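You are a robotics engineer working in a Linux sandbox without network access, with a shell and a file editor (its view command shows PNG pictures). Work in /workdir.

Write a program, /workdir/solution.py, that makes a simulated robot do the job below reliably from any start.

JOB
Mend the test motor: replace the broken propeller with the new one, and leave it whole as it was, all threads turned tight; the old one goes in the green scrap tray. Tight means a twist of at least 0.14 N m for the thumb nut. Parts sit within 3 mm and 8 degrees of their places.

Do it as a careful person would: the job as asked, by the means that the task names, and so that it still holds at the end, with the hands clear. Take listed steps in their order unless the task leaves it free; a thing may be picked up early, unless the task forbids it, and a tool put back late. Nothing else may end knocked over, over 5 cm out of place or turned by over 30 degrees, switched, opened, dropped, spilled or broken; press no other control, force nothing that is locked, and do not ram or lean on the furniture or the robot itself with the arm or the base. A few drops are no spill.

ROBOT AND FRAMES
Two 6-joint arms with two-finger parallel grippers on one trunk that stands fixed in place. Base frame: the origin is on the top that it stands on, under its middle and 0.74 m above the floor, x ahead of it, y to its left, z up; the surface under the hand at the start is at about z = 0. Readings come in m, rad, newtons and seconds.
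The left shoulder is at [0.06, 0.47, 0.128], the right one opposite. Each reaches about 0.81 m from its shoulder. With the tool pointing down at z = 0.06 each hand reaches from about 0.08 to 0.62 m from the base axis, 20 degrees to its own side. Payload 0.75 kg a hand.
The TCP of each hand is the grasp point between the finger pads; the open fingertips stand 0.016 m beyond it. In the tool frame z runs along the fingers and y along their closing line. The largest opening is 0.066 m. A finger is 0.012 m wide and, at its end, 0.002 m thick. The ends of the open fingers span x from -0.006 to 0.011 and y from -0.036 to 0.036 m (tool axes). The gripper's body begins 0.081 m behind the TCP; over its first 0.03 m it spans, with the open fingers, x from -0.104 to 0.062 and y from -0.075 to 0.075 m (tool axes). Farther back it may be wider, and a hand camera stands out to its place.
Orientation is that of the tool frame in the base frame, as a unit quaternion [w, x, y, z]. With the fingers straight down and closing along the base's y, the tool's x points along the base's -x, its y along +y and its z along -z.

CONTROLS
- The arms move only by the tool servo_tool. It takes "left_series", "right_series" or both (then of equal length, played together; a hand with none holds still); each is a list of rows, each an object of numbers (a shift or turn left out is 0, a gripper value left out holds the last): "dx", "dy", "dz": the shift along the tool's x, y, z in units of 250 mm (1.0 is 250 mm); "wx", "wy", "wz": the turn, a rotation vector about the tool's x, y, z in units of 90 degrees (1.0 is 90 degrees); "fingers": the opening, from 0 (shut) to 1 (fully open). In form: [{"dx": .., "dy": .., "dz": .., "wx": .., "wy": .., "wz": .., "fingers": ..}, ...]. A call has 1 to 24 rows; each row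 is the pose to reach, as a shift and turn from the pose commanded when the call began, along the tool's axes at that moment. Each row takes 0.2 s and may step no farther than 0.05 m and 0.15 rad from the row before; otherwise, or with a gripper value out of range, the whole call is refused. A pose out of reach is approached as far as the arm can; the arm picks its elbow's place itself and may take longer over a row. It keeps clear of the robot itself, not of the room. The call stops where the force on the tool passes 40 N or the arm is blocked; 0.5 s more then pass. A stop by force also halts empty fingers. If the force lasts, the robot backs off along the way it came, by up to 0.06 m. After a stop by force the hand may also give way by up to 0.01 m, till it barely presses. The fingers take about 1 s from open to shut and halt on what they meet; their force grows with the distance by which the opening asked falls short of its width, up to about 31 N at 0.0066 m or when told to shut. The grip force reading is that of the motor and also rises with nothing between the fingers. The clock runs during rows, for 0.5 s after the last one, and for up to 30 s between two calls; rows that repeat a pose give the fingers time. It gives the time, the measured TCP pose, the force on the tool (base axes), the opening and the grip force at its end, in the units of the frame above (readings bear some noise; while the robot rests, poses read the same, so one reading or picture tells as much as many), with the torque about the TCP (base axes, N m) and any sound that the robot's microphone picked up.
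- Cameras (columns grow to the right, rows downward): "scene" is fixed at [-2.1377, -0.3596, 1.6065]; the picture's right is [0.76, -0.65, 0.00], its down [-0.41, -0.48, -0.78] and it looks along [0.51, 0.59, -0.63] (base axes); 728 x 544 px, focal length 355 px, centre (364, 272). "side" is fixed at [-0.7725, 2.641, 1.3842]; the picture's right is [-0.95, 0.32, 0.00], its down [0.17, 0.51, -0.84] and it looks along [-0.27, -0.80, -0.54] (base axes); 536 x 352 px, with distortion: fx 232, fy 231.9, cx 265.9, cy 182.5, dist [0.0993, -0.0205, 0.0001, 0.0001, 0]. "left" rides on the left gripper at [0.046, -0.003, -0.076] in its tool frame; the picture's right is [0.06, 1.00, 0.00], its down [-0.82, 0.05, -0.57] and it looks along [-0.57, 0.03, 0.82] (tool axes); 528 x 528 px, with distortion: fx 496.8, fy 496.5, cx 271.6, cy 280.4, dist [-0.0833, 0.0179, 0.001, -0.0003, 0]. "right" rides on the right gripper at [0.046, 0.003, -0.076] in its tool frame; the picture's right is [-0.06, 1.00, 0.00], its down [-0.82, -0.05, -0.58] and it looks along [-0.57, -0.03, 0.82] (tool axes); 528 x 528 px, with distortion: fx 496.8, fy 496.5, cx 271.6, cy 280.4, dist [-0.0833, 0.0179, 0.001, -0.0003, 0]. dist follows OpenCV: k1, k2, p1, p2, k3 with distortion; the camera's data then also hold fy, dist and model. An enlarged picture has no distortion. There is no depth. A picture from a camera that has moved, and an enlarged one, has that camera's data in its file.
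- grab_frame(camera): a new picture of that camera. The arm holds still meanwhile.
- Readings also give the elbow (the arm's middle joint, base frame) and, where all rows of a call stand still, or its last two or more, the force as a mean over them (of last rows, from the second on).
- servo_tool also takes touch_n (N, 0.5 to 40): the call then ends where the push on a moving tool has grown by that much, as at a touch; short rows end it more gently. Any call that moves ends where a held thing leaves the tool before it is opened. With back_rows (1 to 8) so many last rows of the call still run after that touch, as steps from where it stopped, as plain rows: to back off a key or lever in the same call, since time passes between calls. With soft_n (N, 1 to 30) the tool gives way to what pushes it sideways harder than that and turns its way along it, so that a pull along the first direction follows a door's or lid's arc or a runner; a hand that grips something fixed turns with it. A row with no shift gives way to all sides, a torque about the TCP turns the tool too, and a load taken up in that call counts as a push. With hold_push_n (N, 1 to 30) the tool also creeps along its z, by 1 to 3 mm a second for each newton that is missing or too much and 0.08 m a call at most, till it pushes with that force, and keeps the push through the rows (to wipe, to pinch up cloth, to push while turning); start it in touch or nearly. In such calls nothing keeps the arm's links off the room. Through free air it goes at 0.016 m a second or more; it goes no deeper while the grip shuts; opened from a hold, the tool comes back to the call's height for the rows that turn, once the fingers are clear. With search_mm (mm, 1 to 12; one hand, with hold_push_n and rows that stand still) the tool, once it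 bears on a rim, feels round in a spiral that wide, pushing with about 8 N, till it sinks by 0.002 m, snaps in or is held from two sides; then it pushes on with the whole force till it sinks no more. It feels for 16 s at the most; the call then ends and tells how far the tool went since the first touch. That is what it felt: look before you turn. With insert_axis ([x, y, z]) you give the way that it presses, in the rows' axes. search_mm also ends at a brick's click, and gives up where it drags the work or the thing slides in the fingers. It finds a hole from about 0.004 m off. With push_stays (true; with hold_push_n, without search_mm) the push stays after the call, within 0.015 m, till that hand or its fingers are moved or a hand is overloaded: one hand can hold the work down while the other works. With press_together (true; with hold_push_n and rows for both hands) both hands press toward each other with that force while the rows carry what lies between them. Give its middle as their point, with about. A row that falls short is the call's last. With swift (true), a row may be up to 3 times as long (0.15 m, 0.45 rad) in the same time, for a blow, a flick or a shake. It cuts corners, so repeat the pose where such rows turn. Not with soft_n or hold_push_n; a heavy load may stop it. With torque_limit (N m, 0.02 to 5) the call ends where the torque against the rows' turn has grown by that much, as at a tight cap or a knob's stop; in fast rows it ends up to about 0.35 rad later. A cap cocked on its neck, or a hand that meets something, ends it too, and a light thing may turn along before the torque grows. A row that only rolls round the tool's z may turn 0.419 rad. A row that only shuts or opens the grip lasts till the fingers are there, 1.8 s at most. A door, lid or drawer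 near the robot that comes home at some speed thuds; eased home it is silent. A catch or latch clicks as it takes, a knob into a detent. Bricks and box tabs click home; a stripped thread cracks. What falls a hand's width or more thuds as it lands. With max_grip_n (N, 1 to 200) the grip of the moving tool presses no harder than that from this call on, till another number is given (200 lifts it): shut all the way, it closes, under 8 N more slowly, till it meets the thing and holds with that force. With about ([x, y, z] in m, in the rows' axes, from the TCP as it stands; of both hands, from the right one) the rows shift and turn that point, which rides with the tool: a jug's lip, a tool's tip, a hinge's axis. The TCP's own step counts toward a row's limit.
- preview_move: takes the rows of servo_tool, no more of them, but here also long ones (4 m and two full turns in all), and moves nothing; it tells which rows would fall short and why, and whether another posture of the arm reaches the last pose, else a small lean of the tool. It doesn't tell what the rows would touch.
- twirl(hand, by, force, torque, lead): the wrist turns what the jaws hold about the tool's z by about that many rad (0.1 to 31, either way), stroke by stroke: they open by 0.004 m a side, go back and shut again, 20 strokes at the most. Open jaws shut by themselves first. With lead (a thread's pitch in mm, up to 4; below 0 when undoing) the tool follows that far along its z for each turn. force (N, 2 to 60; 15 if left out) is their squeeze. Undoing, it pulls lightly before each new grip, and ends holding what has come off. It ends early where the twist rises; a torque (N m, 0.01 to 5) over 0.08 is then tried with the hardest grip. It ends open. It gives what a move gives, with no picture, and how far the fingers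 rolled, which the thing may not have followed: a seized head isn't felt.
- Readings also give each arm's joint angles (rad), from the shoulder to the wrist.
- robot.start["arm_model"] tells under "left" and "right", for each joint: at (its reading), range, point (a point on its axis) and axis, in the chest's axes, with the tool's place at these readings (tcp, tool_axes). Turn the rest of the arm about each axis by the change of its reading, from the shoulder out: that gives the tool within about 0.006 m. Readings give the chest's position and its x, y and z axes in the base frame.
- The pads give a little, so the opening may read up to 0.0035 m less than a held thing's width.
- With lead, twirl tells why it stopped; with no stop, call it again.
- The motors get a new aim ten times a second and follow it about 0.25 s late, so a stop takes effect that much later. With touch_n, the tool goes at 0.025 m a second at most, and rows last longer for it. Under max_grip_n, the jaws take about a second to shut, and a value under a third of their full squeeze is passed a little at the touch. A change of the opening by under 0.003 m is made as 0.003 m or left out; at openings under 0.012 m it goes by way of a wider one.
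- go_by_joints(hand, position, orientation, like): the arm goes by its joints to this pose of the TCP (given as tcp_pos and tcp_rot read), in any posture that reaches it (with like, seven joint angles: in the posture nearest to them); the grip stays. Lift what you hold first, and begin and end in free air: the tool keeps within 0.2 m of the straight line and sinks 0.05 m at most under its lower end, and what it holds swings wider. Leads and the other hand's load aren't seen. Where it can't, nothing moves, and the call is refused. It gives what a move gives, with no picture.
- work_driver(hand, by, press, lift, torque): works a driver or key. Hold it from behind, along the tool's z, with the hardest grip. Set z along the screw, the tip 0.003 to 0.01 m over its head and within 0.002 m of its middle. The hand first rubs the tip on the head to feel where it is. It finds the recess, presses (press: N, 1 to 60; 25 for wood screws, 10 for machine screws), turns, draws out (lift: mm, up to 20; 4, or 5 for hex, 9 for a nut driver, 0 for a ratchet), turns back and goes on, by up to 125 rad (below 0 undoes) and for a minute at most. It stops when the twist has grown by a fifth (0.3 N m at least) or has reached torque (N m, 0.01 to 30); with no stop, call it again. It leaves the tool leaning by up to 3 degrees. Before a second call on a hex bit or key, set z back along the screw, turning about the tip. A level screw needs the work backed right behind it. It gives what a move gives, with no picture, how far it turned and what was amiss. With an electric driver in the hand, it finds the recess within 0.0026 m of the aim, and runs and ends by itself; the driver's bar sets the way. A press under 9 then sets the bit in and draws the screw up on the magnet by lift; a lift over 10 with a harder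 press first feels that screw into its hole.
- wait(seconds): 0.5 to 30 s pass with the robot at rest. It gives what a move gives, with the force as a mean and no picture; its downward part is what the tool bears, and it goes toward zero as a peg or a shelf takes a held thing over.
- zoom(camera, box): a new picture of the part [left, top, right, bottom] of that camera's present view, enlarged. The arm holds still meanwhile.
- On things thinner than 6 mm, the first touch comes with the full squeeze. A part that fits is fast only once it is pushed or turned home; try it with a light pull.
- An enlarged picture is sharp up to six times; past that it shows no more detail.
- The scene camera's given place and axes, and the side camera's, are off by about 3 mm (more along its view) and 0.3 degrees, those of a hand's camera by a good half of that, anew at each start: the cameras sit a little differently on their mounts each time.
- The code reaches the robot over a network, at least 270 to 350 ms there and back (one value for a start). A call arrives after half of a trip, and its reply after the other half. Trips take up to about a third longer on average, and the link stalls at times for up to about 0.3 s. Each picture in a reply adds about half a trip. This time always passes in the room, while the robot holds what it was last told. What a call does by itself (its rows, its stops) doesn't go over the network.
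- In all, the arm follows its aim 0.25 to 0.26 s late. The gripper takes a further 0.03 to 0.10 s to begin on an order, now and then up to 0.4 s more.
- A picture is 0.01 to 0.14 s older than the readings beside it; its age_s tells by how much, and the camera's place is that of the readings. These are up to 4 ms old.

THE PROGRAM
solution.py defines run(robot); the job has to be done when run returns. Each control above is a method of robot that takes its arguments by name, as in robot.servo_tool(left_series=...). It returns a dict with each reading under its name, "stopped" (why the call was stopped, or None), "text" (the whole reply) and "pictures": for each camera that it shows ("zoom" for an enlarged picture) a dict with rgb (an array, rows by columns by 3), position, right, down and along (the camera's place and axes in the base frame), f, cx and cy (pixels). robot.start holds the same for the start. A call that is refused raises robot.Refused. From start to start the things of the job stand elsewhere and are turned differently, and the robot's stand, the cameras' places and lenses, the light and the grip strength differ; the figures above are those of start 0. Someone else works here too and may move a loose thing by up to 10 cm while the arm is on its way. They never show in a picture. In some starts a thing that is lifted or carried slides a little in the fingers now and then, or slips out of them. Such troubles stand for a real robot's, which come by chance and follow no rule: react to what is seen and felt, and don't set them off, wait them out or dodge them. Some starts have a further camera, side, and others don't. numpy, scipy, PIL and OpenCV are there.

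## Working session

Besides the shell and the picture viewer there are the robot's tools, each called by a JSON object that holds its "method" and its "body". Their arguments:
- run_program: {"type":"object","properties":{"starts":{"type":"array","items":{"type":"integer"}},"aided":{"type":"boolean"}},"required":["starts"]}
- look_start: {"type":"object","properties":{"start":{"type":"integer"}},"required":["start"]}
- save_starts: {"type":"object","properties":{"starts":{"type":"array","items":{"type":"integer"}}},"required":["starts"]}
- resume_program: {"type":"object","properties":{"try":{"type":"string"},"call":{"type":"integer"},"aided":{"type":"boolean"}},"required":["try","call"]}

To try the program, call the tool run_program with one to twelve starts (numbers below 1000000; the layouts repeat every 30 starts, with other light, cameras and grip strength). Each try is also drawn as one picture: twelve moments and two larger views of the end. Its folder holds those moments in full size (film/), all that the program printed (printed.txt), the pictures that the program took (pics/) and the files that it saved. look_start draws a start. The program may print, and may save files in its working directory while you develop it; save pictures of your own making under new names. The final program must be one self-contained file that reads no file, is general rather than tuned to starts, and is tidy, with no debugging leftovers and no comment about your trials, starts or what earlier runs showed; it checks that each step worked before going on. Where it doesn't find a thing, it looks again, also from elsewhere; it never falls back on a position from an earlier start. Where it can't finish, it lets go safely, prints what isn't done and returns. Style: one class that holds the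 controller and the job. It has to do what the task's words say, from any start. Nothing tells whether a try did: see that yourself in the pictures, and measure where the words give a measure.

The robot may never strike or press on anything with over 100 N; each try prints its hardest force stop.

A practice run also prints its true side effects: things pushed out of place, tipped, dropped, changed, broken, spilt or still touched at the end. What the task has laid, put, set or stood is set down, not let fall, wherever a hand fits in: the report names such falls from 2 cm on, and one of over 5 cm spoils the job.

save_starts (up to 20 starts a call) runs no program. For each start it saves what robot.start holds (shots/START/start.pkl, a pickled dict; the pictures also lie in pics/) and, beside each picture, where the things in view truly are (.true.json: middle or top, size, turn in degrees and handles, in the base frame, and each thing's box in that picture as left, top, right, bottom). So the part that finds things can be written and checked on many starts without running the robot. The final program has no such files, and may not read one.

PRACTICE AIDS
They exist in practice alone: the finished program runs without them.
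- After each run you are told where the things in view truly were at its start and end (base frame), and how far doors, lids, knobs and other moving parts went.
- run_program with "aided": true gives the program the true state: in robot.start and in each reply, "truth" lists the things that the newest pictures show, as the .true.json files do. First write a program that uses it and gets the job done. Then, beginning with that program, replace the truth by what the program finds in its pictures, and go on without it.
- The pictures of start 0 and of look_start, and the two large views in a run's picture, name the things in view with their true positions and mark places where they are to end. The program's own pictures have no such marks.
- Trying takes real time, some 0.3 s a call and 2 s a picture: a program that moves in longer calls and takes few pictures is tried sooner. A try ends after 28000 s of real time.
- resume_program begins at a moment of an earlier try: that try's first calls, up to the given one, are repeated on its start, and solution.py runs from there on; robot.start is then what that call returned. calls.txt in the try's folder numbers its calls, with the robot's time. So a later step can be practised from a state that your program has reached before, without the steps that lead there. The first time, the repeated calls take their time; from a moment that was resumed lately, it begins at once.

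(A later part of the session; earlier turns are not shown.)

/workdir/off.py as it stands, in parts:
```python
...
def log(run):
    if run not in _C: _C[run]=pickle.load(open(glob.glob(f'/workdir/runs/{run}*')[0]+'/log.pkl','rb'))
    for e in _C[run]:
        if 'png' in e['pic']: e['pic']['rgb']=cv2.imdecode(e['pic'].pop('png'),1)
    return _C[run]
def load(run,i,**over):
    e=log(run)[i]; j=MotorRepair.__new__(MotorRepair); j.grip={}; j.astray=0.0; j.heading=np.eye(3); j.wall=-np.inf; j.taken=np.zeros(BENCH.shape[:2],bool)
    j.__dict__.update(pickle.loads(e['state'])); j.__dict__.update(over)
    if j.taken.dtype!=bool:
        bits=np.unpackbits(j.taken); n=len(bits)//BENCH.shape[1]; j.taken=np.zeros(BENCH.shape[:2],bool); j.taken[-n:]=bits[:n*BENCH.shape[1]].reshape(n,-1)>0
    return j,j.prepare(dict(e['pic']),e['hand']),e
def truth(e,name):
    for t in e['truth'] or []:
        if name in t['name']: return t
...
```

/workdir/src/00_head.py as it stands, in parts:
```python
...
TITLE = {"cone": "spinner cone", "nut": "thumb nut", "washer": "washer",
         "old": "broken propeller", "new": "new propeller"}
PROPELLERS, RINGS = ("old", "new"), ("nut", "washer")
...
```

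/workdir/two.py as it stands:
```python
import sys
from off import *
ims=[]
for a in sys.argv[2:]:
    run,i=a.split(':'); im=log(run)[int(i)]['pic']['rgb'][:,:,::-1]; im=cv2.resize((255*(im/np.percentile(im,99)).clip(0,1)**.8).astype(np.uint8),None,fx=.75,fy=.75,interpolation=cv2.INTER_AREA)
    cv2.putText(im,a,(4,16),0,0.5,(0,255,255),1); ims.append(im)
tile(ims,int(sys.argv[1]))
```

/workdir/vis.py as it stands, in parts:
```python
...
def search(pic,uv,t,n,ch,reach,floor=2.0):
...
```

```bash
cd /workdir; cat > x38.py <<'E'
from off import *
import sys
run,key=sys.argv[1:3]; last=None
for i,e in enumerate(log(run)):
    t=truth(e,key)
    if t and (s:=(tuple(t['centre']),t['tilt']))!=last: print(i,e['hand'][0],s,t['yaw'],end=' | '); last=s
print()
E
python3 x38.py 055_start34 thumb | tail -c 400; grep -n -A12 "^DROP nut" runs/055_start34/trace.txt | cut -c1-130; echo == 44; sed -n '/^DROP cone/,$p' runs/055_start44/trace.txt | grep -v "fit_part\|track" | sed -E 's/ F=.*q=/ q=/; s/ Tz=\S+//; s/ gf=\S+//; s/ head pan.*//' | cut -c1-150 | head -70
```

```text
7 r ((0.39, -0.04, 0.138), 0) -90.0 | 12 r ((0.39, -0.04, 0.139), 0) -147.0 | 13 r ((0.39, -0.04, 0.141), 0) 178.0 | 14 r ((0.39, -0.04, 0.142), 0) 141.0 | 15 r ((0.39, -0.04, 0.143), 0) 103.0 | 16 r ((0.39, -0.04, 0.144), 0) 68.0 | 17 r ((0.39, -0.04, 0.145), 0) 33.0 | 18 r ((0.392, -0.041, 0.146), 0) -4.0 | 19 r ((0.525, -0.068, 0.013), 90) -171.0 | 
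102:DROP nut [-11.06  -0.4  209.58] False
103-#75 [159] servo r2  p=[-11.3  -0.6 209.3] r=[   0.3   -0.7 -158.6] F=[6.4, 8.1, 1.4] q=[ 934  801  383  -19 1961] Tz=0.07 gap=
104-Trouble: the right hand was stopped on its way (injected slip).
105-#76 [161] servo r2  p=[-11.5  -0.4 211.9] r=[   0.7   -0.1 -158.6] F=[1.8, 3.8, 2.3] q=[ 934  793  389  -17 1956] Tz=-0.02 gap
106-#77 [167] servo r24  p=[-42.5   0.2 220.4] r=[-0.4 -0.  46.9] F=[6.3, 8.9, 3.0] q=[ 982  662  603  -16 1882] Tz=0.05 gap=66.0 
107-#78 [169] servo r8  p=[-50.    0.3 200.3] r=[-0.   0.4 -0.2] F=[6.6, 8.3, 2.8] q=[ 990  601  780   -3 1766] Tz=0.05 gap=66.0 g
108-#79 look 19
109-   track 108 114 [ 2.14 -1.85  0.67  0.34  0.89  0.1 ]
110-   gauge 32 37 0.3 [-16, -16, 27, 27, 27, 27]
111-   fit_part nut 0 41
112-   fit_part nut 0 48
113-   fit_part nut 4 48
114-   fit_part nut 4 48
== 44
DROP cone [-132.69  -18.17  222.69] True
#319 [718] servo r2  p=[-132.7  -17.9  223.2] r=[0.1 0.2 0.2] q=[1167  338 1133  -72 1627] gap=0.0 j7=1.21 
Trouble: the right hand was stopped on its way (injected slip).
#320 [720] servo r2  p=[-132.5  -17.   223.4] r=[0.4 0.2 0.2] q=[1167  337 1133  -70 1622] gap=16.0 j7=1.21 
#321 [722] servo r7  p=[-45.7  -0.1 201.8] r=[ 0.  -0.1 -0.1] q=[1028  588  796  -77 1711] gap=65.9 j7=1.075 
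#322 look 83
   askew 22 42 [ -0.66  -1.47 129.84] [-0.7  -0.06  0.71]
   ON SHAFT cone None
#323 [726] servo r10  p=[-205.7  -19.8  193.7] r=[-0.5  0.8  0.1] q=[1318  245 1370  -65 1497] gap=65.9 j7=1.361 
#324 look 84
#325 [730] servo r8  p=[-90.7 -15.8 202.6] r=[ 0.3  0.3 -0.1] q=[1087  415 1083  -68 1600] gap=65.9 j7=1.133 
#326 look 85
#327 [735] servo r12  p=[-233.1  -17.6  199. ] r=[ 0.2 22.   0.3] q=[1220  297 1323  284 1616] gap=65.9 j7=1.265 
#328 look 86
   find_part cone 78 88 way 1 -26 58
   PICK right cone (-0.3, -0.35, 0) 119.0
#329 [743] servo r24  p=[-199.9  -50.8  220.4] r=[  0.3   0.5 131.5] q=[1286  141 1425  -72 1541] gap=63.0 j7=-0.965 
#330 [746] servo r12  p=[-247.3  -60.5  125.6] r=[ -27.    28.4 -167.9] q=[1178   28 1967  429 1004] gap=63.0 j7=-2.29 
#331 [748] servo r4  p=[-261.7  -50.5   91.6] r=[ -27.8   28.4 -168.5] q=[1226   94 2011  468  891] gap=63.0 j7=-2.302 
#332 look 87
   find_part cone 54 54 way 1 -29 44
#333 [752] servo r8 {'touch_n': 12} p=[-276.3  -31.6   42.1] r=[ -27.7   28.1 -167.5] q=[1281  229 2018  533  753] gap=63.0 j7=-2.37 
#334 look 88
#335 [754] servo r2  p=[-277.5  -31.    40.5] r=[ -28.    29.5 -167.1] q=[1280  229 2030  560  736] gap=63.0 j7=-2.396 
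#336 [756] servo r2  p=[-277.8  -30.6   39.1] r=[ -28.    29.7 -167.1] q=[1281  232 2032  565  729] gap=63.0 j7=-2.402 
#337 [758] servo r2 {'max_grip_n': 200} p=[-278.1  -31.5   38.3] r=[ -28.1   29.5 -167.2] q=[1281  232 2035  566  730] gap=41.0 j7=-2.405 
#338 [760] servo r4  p=[-267.1  -41.6   65. ] r=[ -28.3   29.5 -167.4] q=[1242  161 2029  525  810] gap=41.0 j7=-2.375 
#339 [762] servo r6  p=[-248.8  -61.5  126.3] r=[ -27.9   28.7 -168.3] q=[1177   24 1972  438 1006] gap=40.8 j7=-2.285 
#340 [769] servo r24  p=[-151.4 -115.3  259.6] r=[ 0.1 -0.1 52.5] q=[1105   -1 1475  -75 1622] gap=40.8 j7=0.232 
#341 [771] servo r9  p=[-110.6 -138.1  309. ] r=[-0.1  0.2 -0.2] q=[ 975   41 1256  -73 1804] gap=40.8 j7=1.021 
#342 [774] servo l9  p=[-111.   232.1  299.9] r=[1.1 0.9 0.2] q=[ 899   27 1294   19 1833] gap=65.9 j7=0.939 
#343 [778] servo r14  p=[-108.7   20.8  319.7] r=[  8.2   7.8 -89.6] q=[1126  683  196    9 2056] gap=40.6 j7=2.782 
#344 [782] servo l14  p=[-110.4  112.9  310.9] r=[-89.7   0.3  -0.4] q=[ 722 -126 2108 1913  913] gap=65.9 j7=-0.485 
#345 look 89
   offered [1.   3.45 2.45] [-4.73 -2.1  -0.  ]
#346 [784] servo l4  p=[-114.6   81.7  302.2] r=[-94.4  -1.9   2. ] q=[ 832  -50 2117 2179  869] gap=65.9 j7=-0.707 
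#347 look 90
   offered [-1.37 -1.12  0.2 ] [1.21 3.94 0.  ]
#348 [786] servo l3  p=[-108.6   55.6  303.4] r=[-94.    1.1  -1.5] q=[ 839   46 1991 2098  899] gap=65.9 j7=-0.641 
#349 look 91
   offered [3.47 0.07 3.33] [ -2.   -10.32  -0.  ]
#350 [788] servo l2  p=[-113.3   35.9  305.3] r=[-94.9  -6.2   6.2] q=[ 967   29 2018 2410  711] gap=65.9 j7=-0.873 
#351 [790] servo l2 {'max_grip_n': 200} p=[-112.2   37.2  306.6] r=[-95.4  -6.    7. ] q=[ 966   26 2022 2423  714] gap=40.3 j7=-0.874 
#352 [792] servo r2  p=[-108.6   25.6  310. ] r=[  7.4   7.6 -89.9] q=[1130  658  285    9 2005] gap=65.6 j7=2.786 
Trouble: the right hand cannot reach [ 0.28 -0.02  0.37].
#353 [801] servo r19  p=[-111.1 -220.7  256.7] r=[ 1.6 -0.3 -0.1] q=[ 807 -222 1726  -59 1569] gap=65.6 j7=0.855 
#354 [805] servo l19  p=[-121.    55.2  283.7] r=[-74.6  -5.2  33.5] q=[1123 -123 2005 2108   32] gap=40.3 j7=-0.215 
Trouble: the left hand cannot reach [0.25 0.07 0.22].
Trouble: there is no room for the spinner cone.
Trouble: there is no room for the spinner cone.
Trouble: there is no room for the spinner cone.
Trouble: there is no room for the spinner cone.
Trouble: there is no room for the spinner cone.
Not done: fitting the spinner cone.
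#355 [836] servo l24  p=[-122.5   54.2  290.9] r=[-75.5  -5.2  33.2] q=[1128 -129 1996 2129   30] gap=40.3 j7=-0.213 
The hands are not clear: row 1 steps farther than a row can; nothing moved.
```

```bash
cd /workdir; for f in runs/0[345]*/trace.txt; do awk -v f=$(basename $(dirname $f)) '/TRUTH|PICK|ON SHAFT/{ if ($1=="PICK") w=$3; if ($1=="ON") w=$3 } /^#.*held thing left/{ match($0,/p=\[[^]]*\]/); print f, $1, w, substr($0,RSTART,RLENGTH) }' $f; done; ls -d runs/0[345]*/ | wc -l; echo == 41; grep -B8 "tray is not where" runs/055_start41/trace.txt | cut -c1-110; sed -n '/^DROP new/,$p' runs/055_start41/trace.txt | grep -E "PICK|Trouble|blade|find_part|grip |TRUTH new" | cut -c1-110 | uniq | head -44
```

```text
031_start13 #185 washer p=[-203.6  -26.8   46.2]
032_start6 #93 washer p=[-51.7 -19.  216.5]
032_start6 #260 washer p=[-198.   -17.4  199.7]
033_start5 #73 nut p=[-17.5   9.8 161.1]
035_start1 #20 cone p=[  2.9  -0.7 198.3]
038_start17 #63 nut p=[-162.7  -19.4  221.1]
038_start6 #89 washer p=[-239.1  -80.4   76. ]
038_start6 #105 washer p=[-144.4  -69.5   79. ]
041_start19 #102 nut p=[-169.9   90.9   79.2]
041_start20 #116 washer p=[  0.8  -1.5 191.3]
041_start22 #242 new p=[-60.   17.1 310.6]
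049_start19 #244 new p=[-56.   28.2 306.6]
052_start29 #22 cone p=[-149.1  -20.3   84.2]
053_start28 #202 nut p=[-202.5  -35.9  175.4]
055_start41 #87 nut p=[  1.1   1.7 194.9]
055_start41 #99 nut p=[-11.3   7.5 160.5]
74
== 41
#184 look 51
   tray [0.3  0.15 0.  ] 3.0000000000000004 3052.0576 3131 744
   fit_part old 67 68
   grip True old [ 3.3   0.05 17.98] lean [ 0.98 -0.3 ] yaw 0.0
   TRUTH broken propeller [0.12, 0.255, 0.237] yaw -3.0 tilt 6 [0.225, 0.249]
#185 [383] servo l13  p=[-39.2 244.6 136.4] r=[0.2 1.  3.1] F=[-1.1, -1.6, 1.1] q=[ 892  109 1772  -44 1194] T
#186 look 52
   green 0.5803108808290155 772
Trouble: the scrap tray is not where it was.
Trouble: the right hand was stopped on its way (injected slip).
   blades [ 251.5  -230.75   12.  ] (0.02850000187754631, 0.029999997466802597) 90.0
   blades [ 369.25 -177.5    12.  ] (0.02699999138712883, 0.11849997937679291) 90.0
   blades [ 303.25 -236.     12.  ] (0.027000010013580322, 0.052499979734420776) 90.0
   blades [ 269.5 -177.5   12. ] (0.02549118734896183, 0.061715465039014816) 63.43497848510742
   blades [ 408.25 -177.5    12.  ] (0.024000003933906555, 0.040499985218048096) 90.0
   blades [ 390.56 -118.51   12.  ] (0.0211006049066782, 0.08767659217119217) 75.96382141113281
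   blades [226. 172.  12.] (0.05699998885393143, 0.02099999412894249) -0.0
   blades [355.49 168.29  12.  ] (0.06515059620141983, 0.024277612566947937) 25.114839553833008
   blades [316. 175.  12.] (0.02699999511241913, 0.1289999783039093) 90.0
   blades [254.68 173.79  12.  ] (0.10288392007350922, 0.028775952756404877) 3.0127947330474854
   blades [354.25 174.25  12.  ] (0.06451047211885452, 0.020871035754680634) 18.43497657775879
   blades [265.76 182.8   12.  ] (0.08632400631904602, 0.02716935984790325) 1.7356997728347778
Trouble: the new propeller is nowhere to be seen.
   blades [ 249.25 -183.5    12.  ] (0.058499984443187714, 0.014999998733401299) -0.0
   blades [ 274.75 -227.     12.  ] (0.041999995708465576, 0.07649999856948853) 90.0
   blades [ 368.22 -176.41   12.  ] (0.0280278492718935, 0.12058202922344208) 85.236328125
   blades [ 305.5  -235.25   12.  ] (0.02850000560283661, 0.054000020027160645) 90.0
   blades [ 393.1 -103.7   12. ] (0.04838284105062485, 0.09297095984220505) 71.56501770019531
   blades [ 265.13 -184.33   12.  ] (0.027160728350281715, 0.05635848641395569) 84.80558013916016
   blades [ 408.25 -176.75   12.  ] (0.022499993443489075, 0.040499985218048096) 90.0
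   blades [ 240.2  -181.46   12.  ] (0.034355901181697845, 0.07996335625648499) 76.75947570800781
   blades [ 423.03 -107.13   12.  ] (0.06912265717983246, 0.03965457156300545) 75.96377563476562
   blades [365.26 -87.32  12.  ] (0.05430581048130989, 0.021637465804815292) 8.130107879638672
   blades [ 366.25 -167.75   12.  ] (0.025499999523162842, 0.10350000858306885) 90.0
   PICK right new (0.3, 0, 0.09) 90.0
   blade 162 0.020249999046341505
   grip False new [84.33  0.   48.52] lean [16.93  0.  ] yaw 0.0
   TRUTH new propeller [0.158, -0.329, 0.192] yaw 180.0 tilt 110 [0.144, 0.241]
   blades [ 231.25 -334.25   12.  ] (0.016499996185302734, 0.20549999177455902) 90.0
   blades [ 236.5  -334.25   12.  ] (0.016499996185302734, 0.19499999284744263) 90.0
   PICK right new (0, 0, 0) 90.0
   blade 161 0.00524999690056882
   grip False new [ 2.5  0.  22.1] lean [  0.   -32.35] yaw 0.0
   TRUTH new propeller [0.313, -0.399, 0.215] yaw 0.0 tilt 90 [0.203, 0.228]
   blades [ 301.75 -399.5    12.  ] (0.015000015497207642, 0.1994999796152115) 90.0
   blades [ 306.25 -399.5    12.  ] (0.19649997353553772, 0.015000013634562492) 0.0
   PICK right new (0, 0, 0) 90.0
   blade 161 0.007500012397758105
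   grip False new [ 2.5  0.  22.1] lean [  0.   -32.35] yaw 0.0
   TRUTH new propeller [0.302, -0.401, 0.215] yaw 0.0 tilt 90 [0.203, 0.226]
   blades [ 301.  -399.5   12. ] (0.015000015497207642, 0.18900001049041748) 90.0
   PICK right new (0, 0, 0) 90.0
   blade 143 0.004499987602241908
```

```bash
cd /workdir; F=runs/055_start41/trace.txt; sed -n '/^#84 /,/^#103 /p' $F | grep -v "fit_part\|track\|gauge" | sed -E 's/ q=\[[^]]*\]//; s/ Tz=\S+//; s/ gf=\S+//; s/ head pan.*//; s/; the commanded.*//' | cut -c1-150; echo; awk '/PICK right new \(0, 0, 0\) 90/{n++} n==2' $F | grep -v "fit_part\|track\|gauge" | sed -E 's/ q=\[[^]]*\]//; s/ Tz=\S+//; s/ gf=\S+//; s/ head pan.*//' | cut -c1-140; python3 x38.py 055_start41 'new prop' | cut -c1-900
```

```text
#84 [178] servo r15 {'max_grip_n': 200} p=[  0.8   1.9 163.5] r=[  -0.7   -1.1 -148.4] F=[-4.9, -4.0, -3.3] gap=25.8 j7=-2.773 
#85 [179] servo r2  p=[  0.6   1.9 170.3] r=[  -0.9   -1.2 -148.2] F=[-2.9, -3.2, -3.5] gap=25.8 j7=-2.777 
#86 [180] servo r4  p=[  0.9   1.5 186.5] r=[  -1.    -1.3 -147.8] F=[-3.6, -4.0, -3.1] gap=26.7 j7=-2.784 
#87 [183] servo r24  p=[  1.1   1.7 194.9] r=[  -0.7   -1.1 -147.8] F=[0.2, 0.8, -0.5] gap=0.0 j7=-2.784 stopped in row 1 (right hand): the held thing
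Trouble: the right hand was stopped on its way (stopped in row 1 (right hand): the held thing left the tool
#88 [184] servo r2  p=[  1.1   1.7 194.9] r=[  -0.6   -1.2 -147.8] F=[0.2, -0.9, 0.9] gap=16.0 j7=-2.784 
#89 [186] servo r3  p=[  1.6   1.8 222.1] r=[   0.    -0.2 -147.9] F=[-2.3, -2.5, -2.2] gap=16.0 j7=-2.784 
#90 [192] servo r24  p=[-37.1   0.4 215.9] r=[ 0.2  0.1 53. ] F=[4.9, 6.2, 2.5] gap=65.9 j7=0.058 
#91 [194] servo r9  p=[-49.6  -0.1 199.8] r=[-0.3 -0.3  0.4] F=[4.1, 5.6, 1.5] gap=65.9 j7=1.005 
#92 look 26
   ON SHAFT nut (array([ -0.49,  -0.03, 140.55]), array([ 0.  , -0.06,  0.21]))
#93 [197] servo r5  p=[ -0.3  -1.3 180. ] r=[ 0.4  0.3 -0.3] F=[0.5, 0.9, 1.8] gap=47.0 j7=0.923 
#94 look 27
#95 [199] servo r3  p=[  0.1   0.3 160.8] r=[-0.2  0.   0.3] F=[-0.3, 0.3, 2.0] gap=47.0 j7=0.916 
#96 look 28
#97 [202] servo r6  p=[ -0.6  -0.3 158.4] r=[  -0.9   -0.3 -106.8] F=[-2.8, -4.3, -0.9] gap=39.9 j7=2.789 
#98 look 29
#99 [206] servo r15 {'max_grip_n': 200} p=[-11.3   7.5 160.5] r=[-0.6  1.1 31.5] F=[-0.3, 0.6, 0.6] gap=0.0 j7=0.396 stopped in row 8 (right hand): th
Trouble: the fingers are not on the thumb nut.
#100 [208] servo r2  p=[-17.4  12.8 160.6] r=[-0.2  1.1 32.3] F=[-0.5, 3.3, 0.0] gap=15.8 j7=0.396 
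#101 [210] servo r5  p=[-13.    7.5 222.3] r=[-0.4 -0.2 30.8] F=[-3.8, -5.1, -3.3] gap=16.0 j7=0.415 
#102 [212] servo r7  p=[-47.5   0.3 201.3] r=[ 0.3 -0.2  0. ] F=[3.6, 7.1, 1.6] gap=65.9 j7=1.004 
#103 look 30

   PICK right new (0, 0, 0) 90.0
#328 [723] servo r10  p=[ -30.  -313.1   60.5] r=[ 0.2 -0.1 -0. ] F=[1.1, 1.2, 2.0] gap=44.3 j7=0.218 stops so far: 2
#329 look 98
   blade 161 0.007500012397758105
#330 [727] servo r13 {'touch_n': 7} p=[ -29.7 -303.    15.8] r=[0.  0.  0.1] F=[-0.5, 0.4, 2.0] gap=44.3 j7=0.257 stops so far: 2 | stopped 
#331 [728] servo r2 {'max_grip_n': 200} p=[ -31.1 -303.2   15.9] r=[-0.2  0.4  0.1] F=[-1.8, -0.9, 0.0] gap=11.3 j7=0.258 stops so far: 2
#332 [730] servo r4  p=[ -32.  -303.7   43.8] r=[-0.1  0.2  0.1] F=[-0.4, -0.3, -3.1] gap=11.3 j7=0.258 stops so far: 2
#333 [735] servo r10  p=[ -35.5 -307.1  218.8] r=[-0.   0.3 -0. ] F=[1.7, 1.6, -0.5] gap=11.3 j7=0.248 stops so far: 2
#334 look 99
   grip False new [ 2.5  0.  22.1] lean [  0.   -32.35] yaw 0.0
   TRUTH new propeller [0.302, -0.401, 0.215] yaw 0.0 tilt 90 [0.203, 0.226]
#335 [738] servo r6  p=[ -37.1 -292.4   80.4] r=[-34.3  -0.5  -0.4] F=[1.3, -0.5, 1.7] gap=11.3 j7=0.862 stops so far: 2
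#336 [740] servo r4  p=[ -40.  -293.3   32.5] r=[-34.5   0.3   0.2] F=[0.7, 0.7, 1.6] gap=11.3 j7=0.93 stops so far: 2
#337 [742] servo r8 {'touch_n': 6} p=[ -39.1 -292.6   17.7] r=[-34.8   0.2   0.5] F=[-1.4, 1.7, 2.0] gap=11.3 j7=0.956 stops so far: 2 | sto
#338 [743] servo r2  p=[ -38.  -302.8   26.7] r=[-36.4   0.7  -0.4] F=[-4.9, -7.2, 23.9] gap=42.0 j7=0.949 stops so far: 2
#339 [745] servo r4  p=[ -40.7 -294.8   75.8] r=[-34.9   0.4   0.1] F=[-0.3, -0.2, -2.6] gap=45.4 j7=0.86 stops so far: 2
#340 [746] servo r1  p=[ -38.8 -301.3   87.6] r=[-36.    0.9  -0. ] F=[-1.5, -1.6, -2.9] gap=45.4 j7=0.831 stops so far: 2
#341 [749] servo r10  p=[-110.5 -306.3  202. ] r=[ 0.2 -0.8 -0.2] F=[3.3, -0.8, 1.1] gap=45.4 j7=0.358 stops so far: 2
#342 look 100
   blades [ 301.  -399.5   12. ] (0.015000015497207642, 0.18900001049041748) 90.0
#343 [752] servo r4  p=[-105.9 -304.9  197.6] r=[-0.1  0.5  0.5] F=[0.2, 0.5, 2.2] gap=45.4 j7=0.342 stops so far: 2
#344 look 101
   blades [ 301.  -399.5   12. ] (0.015000015497207642, 0.18900001049041748) 90.0
0 r ((0.317, -0.211, 0.03), 0) -4.0 | 59 r ((0.321, -0.177, 0.013), 125) 1.0 | 91 r ((0.158, -0.329, 0.192), 110) 180.0 | 92 r ((0.241, -0.333, 0.011), 90) -178.0 | 95 r ((0.313, -0.399, 0.215), 90) 0.0 | 96 r ((0.306, -0.398, 0.011), 90) 0.0 | 99 r ((0.302, -0.401, 0.215), 90) 0.0 | 100 r ((0.297, -0.398, 0.011), 90) 0.0 | 103 r ((0.32, -0.4, 0.216), 90) -180.0 | 104 r ((0.314, -0.399, 0.011), 90) -179.0 | 108 r ((0.311, -0.399, 0.211), 90) 0.0 | 109 r ((0.303, -0.395, 0.011), 90) 0.0 | 112 r ((0.315, -0.401, 0.215), 90) 180.0 | 113 r ((0.308, -0.398, 0.011), 90) -180.0 | 116 r ((0.315, -0.399, 0.213), 90) 0.0 | 117 r ((0.308, -0.4, 0.011), 90) 0.0 | 120 r ((0.314, -0.399, 0.212), 90) 179.0 | 121 r ((0.309, -0.398, 0.011), 90) -179.0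 | 125 r ((0.318, -0.397, 0.212), 90) 1.0 | 126 r ((0.311, -0.398, 0.011), 90) 0.0 | 129 r ((0.317, -0.4, 0.211), 90) 180.0 | 130 r ((0.309, -0.397, 0.011),
```

```bash
cd /workdir; cat > x39.py <<'E'
from off import *
import off,re
for d in sorted(glob.glob('/workdir/runs/0[345]*/')):
    run=d.split('/')[-2]
    try: tr=open(d+'trace.txt').read(); L=pickle.load(open(d+'log.pkl','rb'))
    except Exception: continue
    for m in re.finditer(r'^DROP (cone|nut|washer) \[(.*?)\]|^#\d+ .*p=\[(.*?)\].*held thing left',tr,re.M):
        k=re.search(r'look (\d+)',tr[m.end():])
        if not k: continue
        i=int(k[1]); name=m[1] or pickle.loads(L[i-1]['state'])['held']['right'] or re.findall(r'PICK \w+ (\w+)|ON SHAFT (\w+)',tr[:m.start()])[-1]
        name=name if isinstance(name,str) else ''.join(name)
        if name in PROPELLERS: continue
        st=pickle.loads(L[i]['state'])['stand']
        t=next((truth(e,TITLE[name]) for e in L[i:i+12] if truth(e,TITLE[name])),None)
        print(run[:3],run[9:],'inj' if m[1] else 'REAL',name,np.array((m[2] or m[3]).split(),float).round().astype(int),'->',t and ((np.array(t['centre'])-st)*1000).round().astype(int),t and t['tilt'],t and t['yaw'])
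E
python3 x39.py; python3 two.py 3 055_start34:19 055_start34:20 055_start41:52
```

```text
031 13 REAL washer [-204  -27   46] -> [  2  -1 129] 0 -92.0
032 6 REAL washer [-52 -19 216] -> [-103  -11    4] 180 77.0
032 6 REAL washer [-198  -17  200] -> [ -3   6 129] 180 162.0
033 0 inj cone [-31  -5 217] -> [ -2   1 156] 0 -91.0
033 1 inj cone [-140  -16  222] -> [-32 -91  19] 118 -105.0
033 1 inj nut [-96 -12 222] -> [-91  -9   6] 0 148.0
033 1 inj washer [-140  -16  223] -> [-127  -11    4] 0 -8.0
033 2 inj cone [-104  -14  218] -> [-197    8   19] 118 -13.0
033 2 inj nut [ -81 -123  221] -> [ -70 -115    6] 0 -170.0
033 2 inj washer [-96 -14 218] -> [-79 -12   4] 0 -36.0
033 3 inj cone [-34  -4 221] -> [  0   4 156] 0 -91.0
033 4 inj cone [-84 -11 218] -> [-369  -77   19] 118 21.0
033 4 inj nut [-13  -1 210] -> [-176  -77    6] 180 176.0
033 4 inj washer [-203  -67  219] -> [-171  -52    4] 180 83.0
033 5 inj cone [-70  -9 215] -> [-198    6   26] 0 -124.0
033 5 REAL nut [-18  10 161] -> [ -8  -2 146] 0 -36.0
035 1 inj cone [  3   0 181] -> [  0   4 154] 0 -87.0
035 1 REAL cone [  3  -1 198] -> [  0   4 154] 0 -87.0
035 1 inj nut [-62 -15 223] -> [-118 -128    6] 180 -16.0
035 4 inj cone [-35  -3 216] -> [ 12   1 152] 35 -88.0
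038 17 REAL nut [-163  -19  221] -> [-92  43  13] 90 -131.0
038 6 REAL washer [-239  -80   76] -> [-246  -74    4] 0 0.0
038 6 REAL washer [-144  -70   79] -> [-146  -65    4] 0 90.0
041 18 inj nut [-152  -13  220] -> [-156    1    6] 180 11.0
041 19 inj nut [-145  -15  222] -> [-110 -203  241] 177 -136.0
041 19 REAL nut [-170   91   79] -> [-165   96    6] 0 -152.0
041 20 inj nut [-134  -15  221] -> [-169    3   13] 90 -80.0
041 20 inj washer [  0  -3 170] -> [  2  -5 129] 0 -90.0
041 20 REAL washer [  1  -2 191] -> [  2  -5 129] 0 -90.0
041 21 inj cone [-104  -16  217] -> [-102  -34   19] 118 14.0
049 18 inj nut [-193  -32  222] -> [-101  -32    6] 0 -110.0
049 19 inj nut [-176  -16  222] -> [-272  -78    6] 0 102.0
049 19 inj washer [-112  -34  221] -> [-119  -43    4] 180 -22.0
049 20 inj nut [-193  -40  222] -> [-149  -42    6] 180 23.0
049 20 inj washer [  4  -2 182] -> [  3  -5 129] 0 -89.0
049 20 inj nut [-183  -21  146] -> [-185  -25    6] 0 145.0
049 20 inj cone [-61   0 224] -> [-273  -50   19] 118 24.0
049 21 inj cone [-129  -17  216] -> [-107  -29   26] 0 -88.0
049 21 inj cone [  2   1 158] -> [-142  -26  222] 18 92.0
052 29 REAL cone [-149  -20   84] -> [-131   -3   19] 118 143.0
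053 28 REAL nut [-202  -36  175] -> [-211  -42    6] 0 144.0
055 22 inj nut [-82  -9 218] -> [-77  42   6] 180 98.0
055 22 inj washer [-44 -36 217] -> [-140  -44   12] 90 -51.0
055 34 inj nut [-11   0 210] -> [133 -29  13] 90 -171.0
055 41 inj cone [-19   1 221] -> [-10  -2 152] 36 -88.0
055 41 REAL nut [  1   2 195] -> [  1   4 146] 0 -59.0
055 41 REAL nut [-11   8 160] -> [  6   1 146] 0 -114.0
055 41 inj washer [-185 -108  223] -> [-135  -73    4] 180 77.0
055 44 inj washer [-219 -126  219] -> [-226 -134    4] 0 -82.0
055 44 inj cone [-133  -18  223] -> [-268  -30   19] 118 -99.0
```

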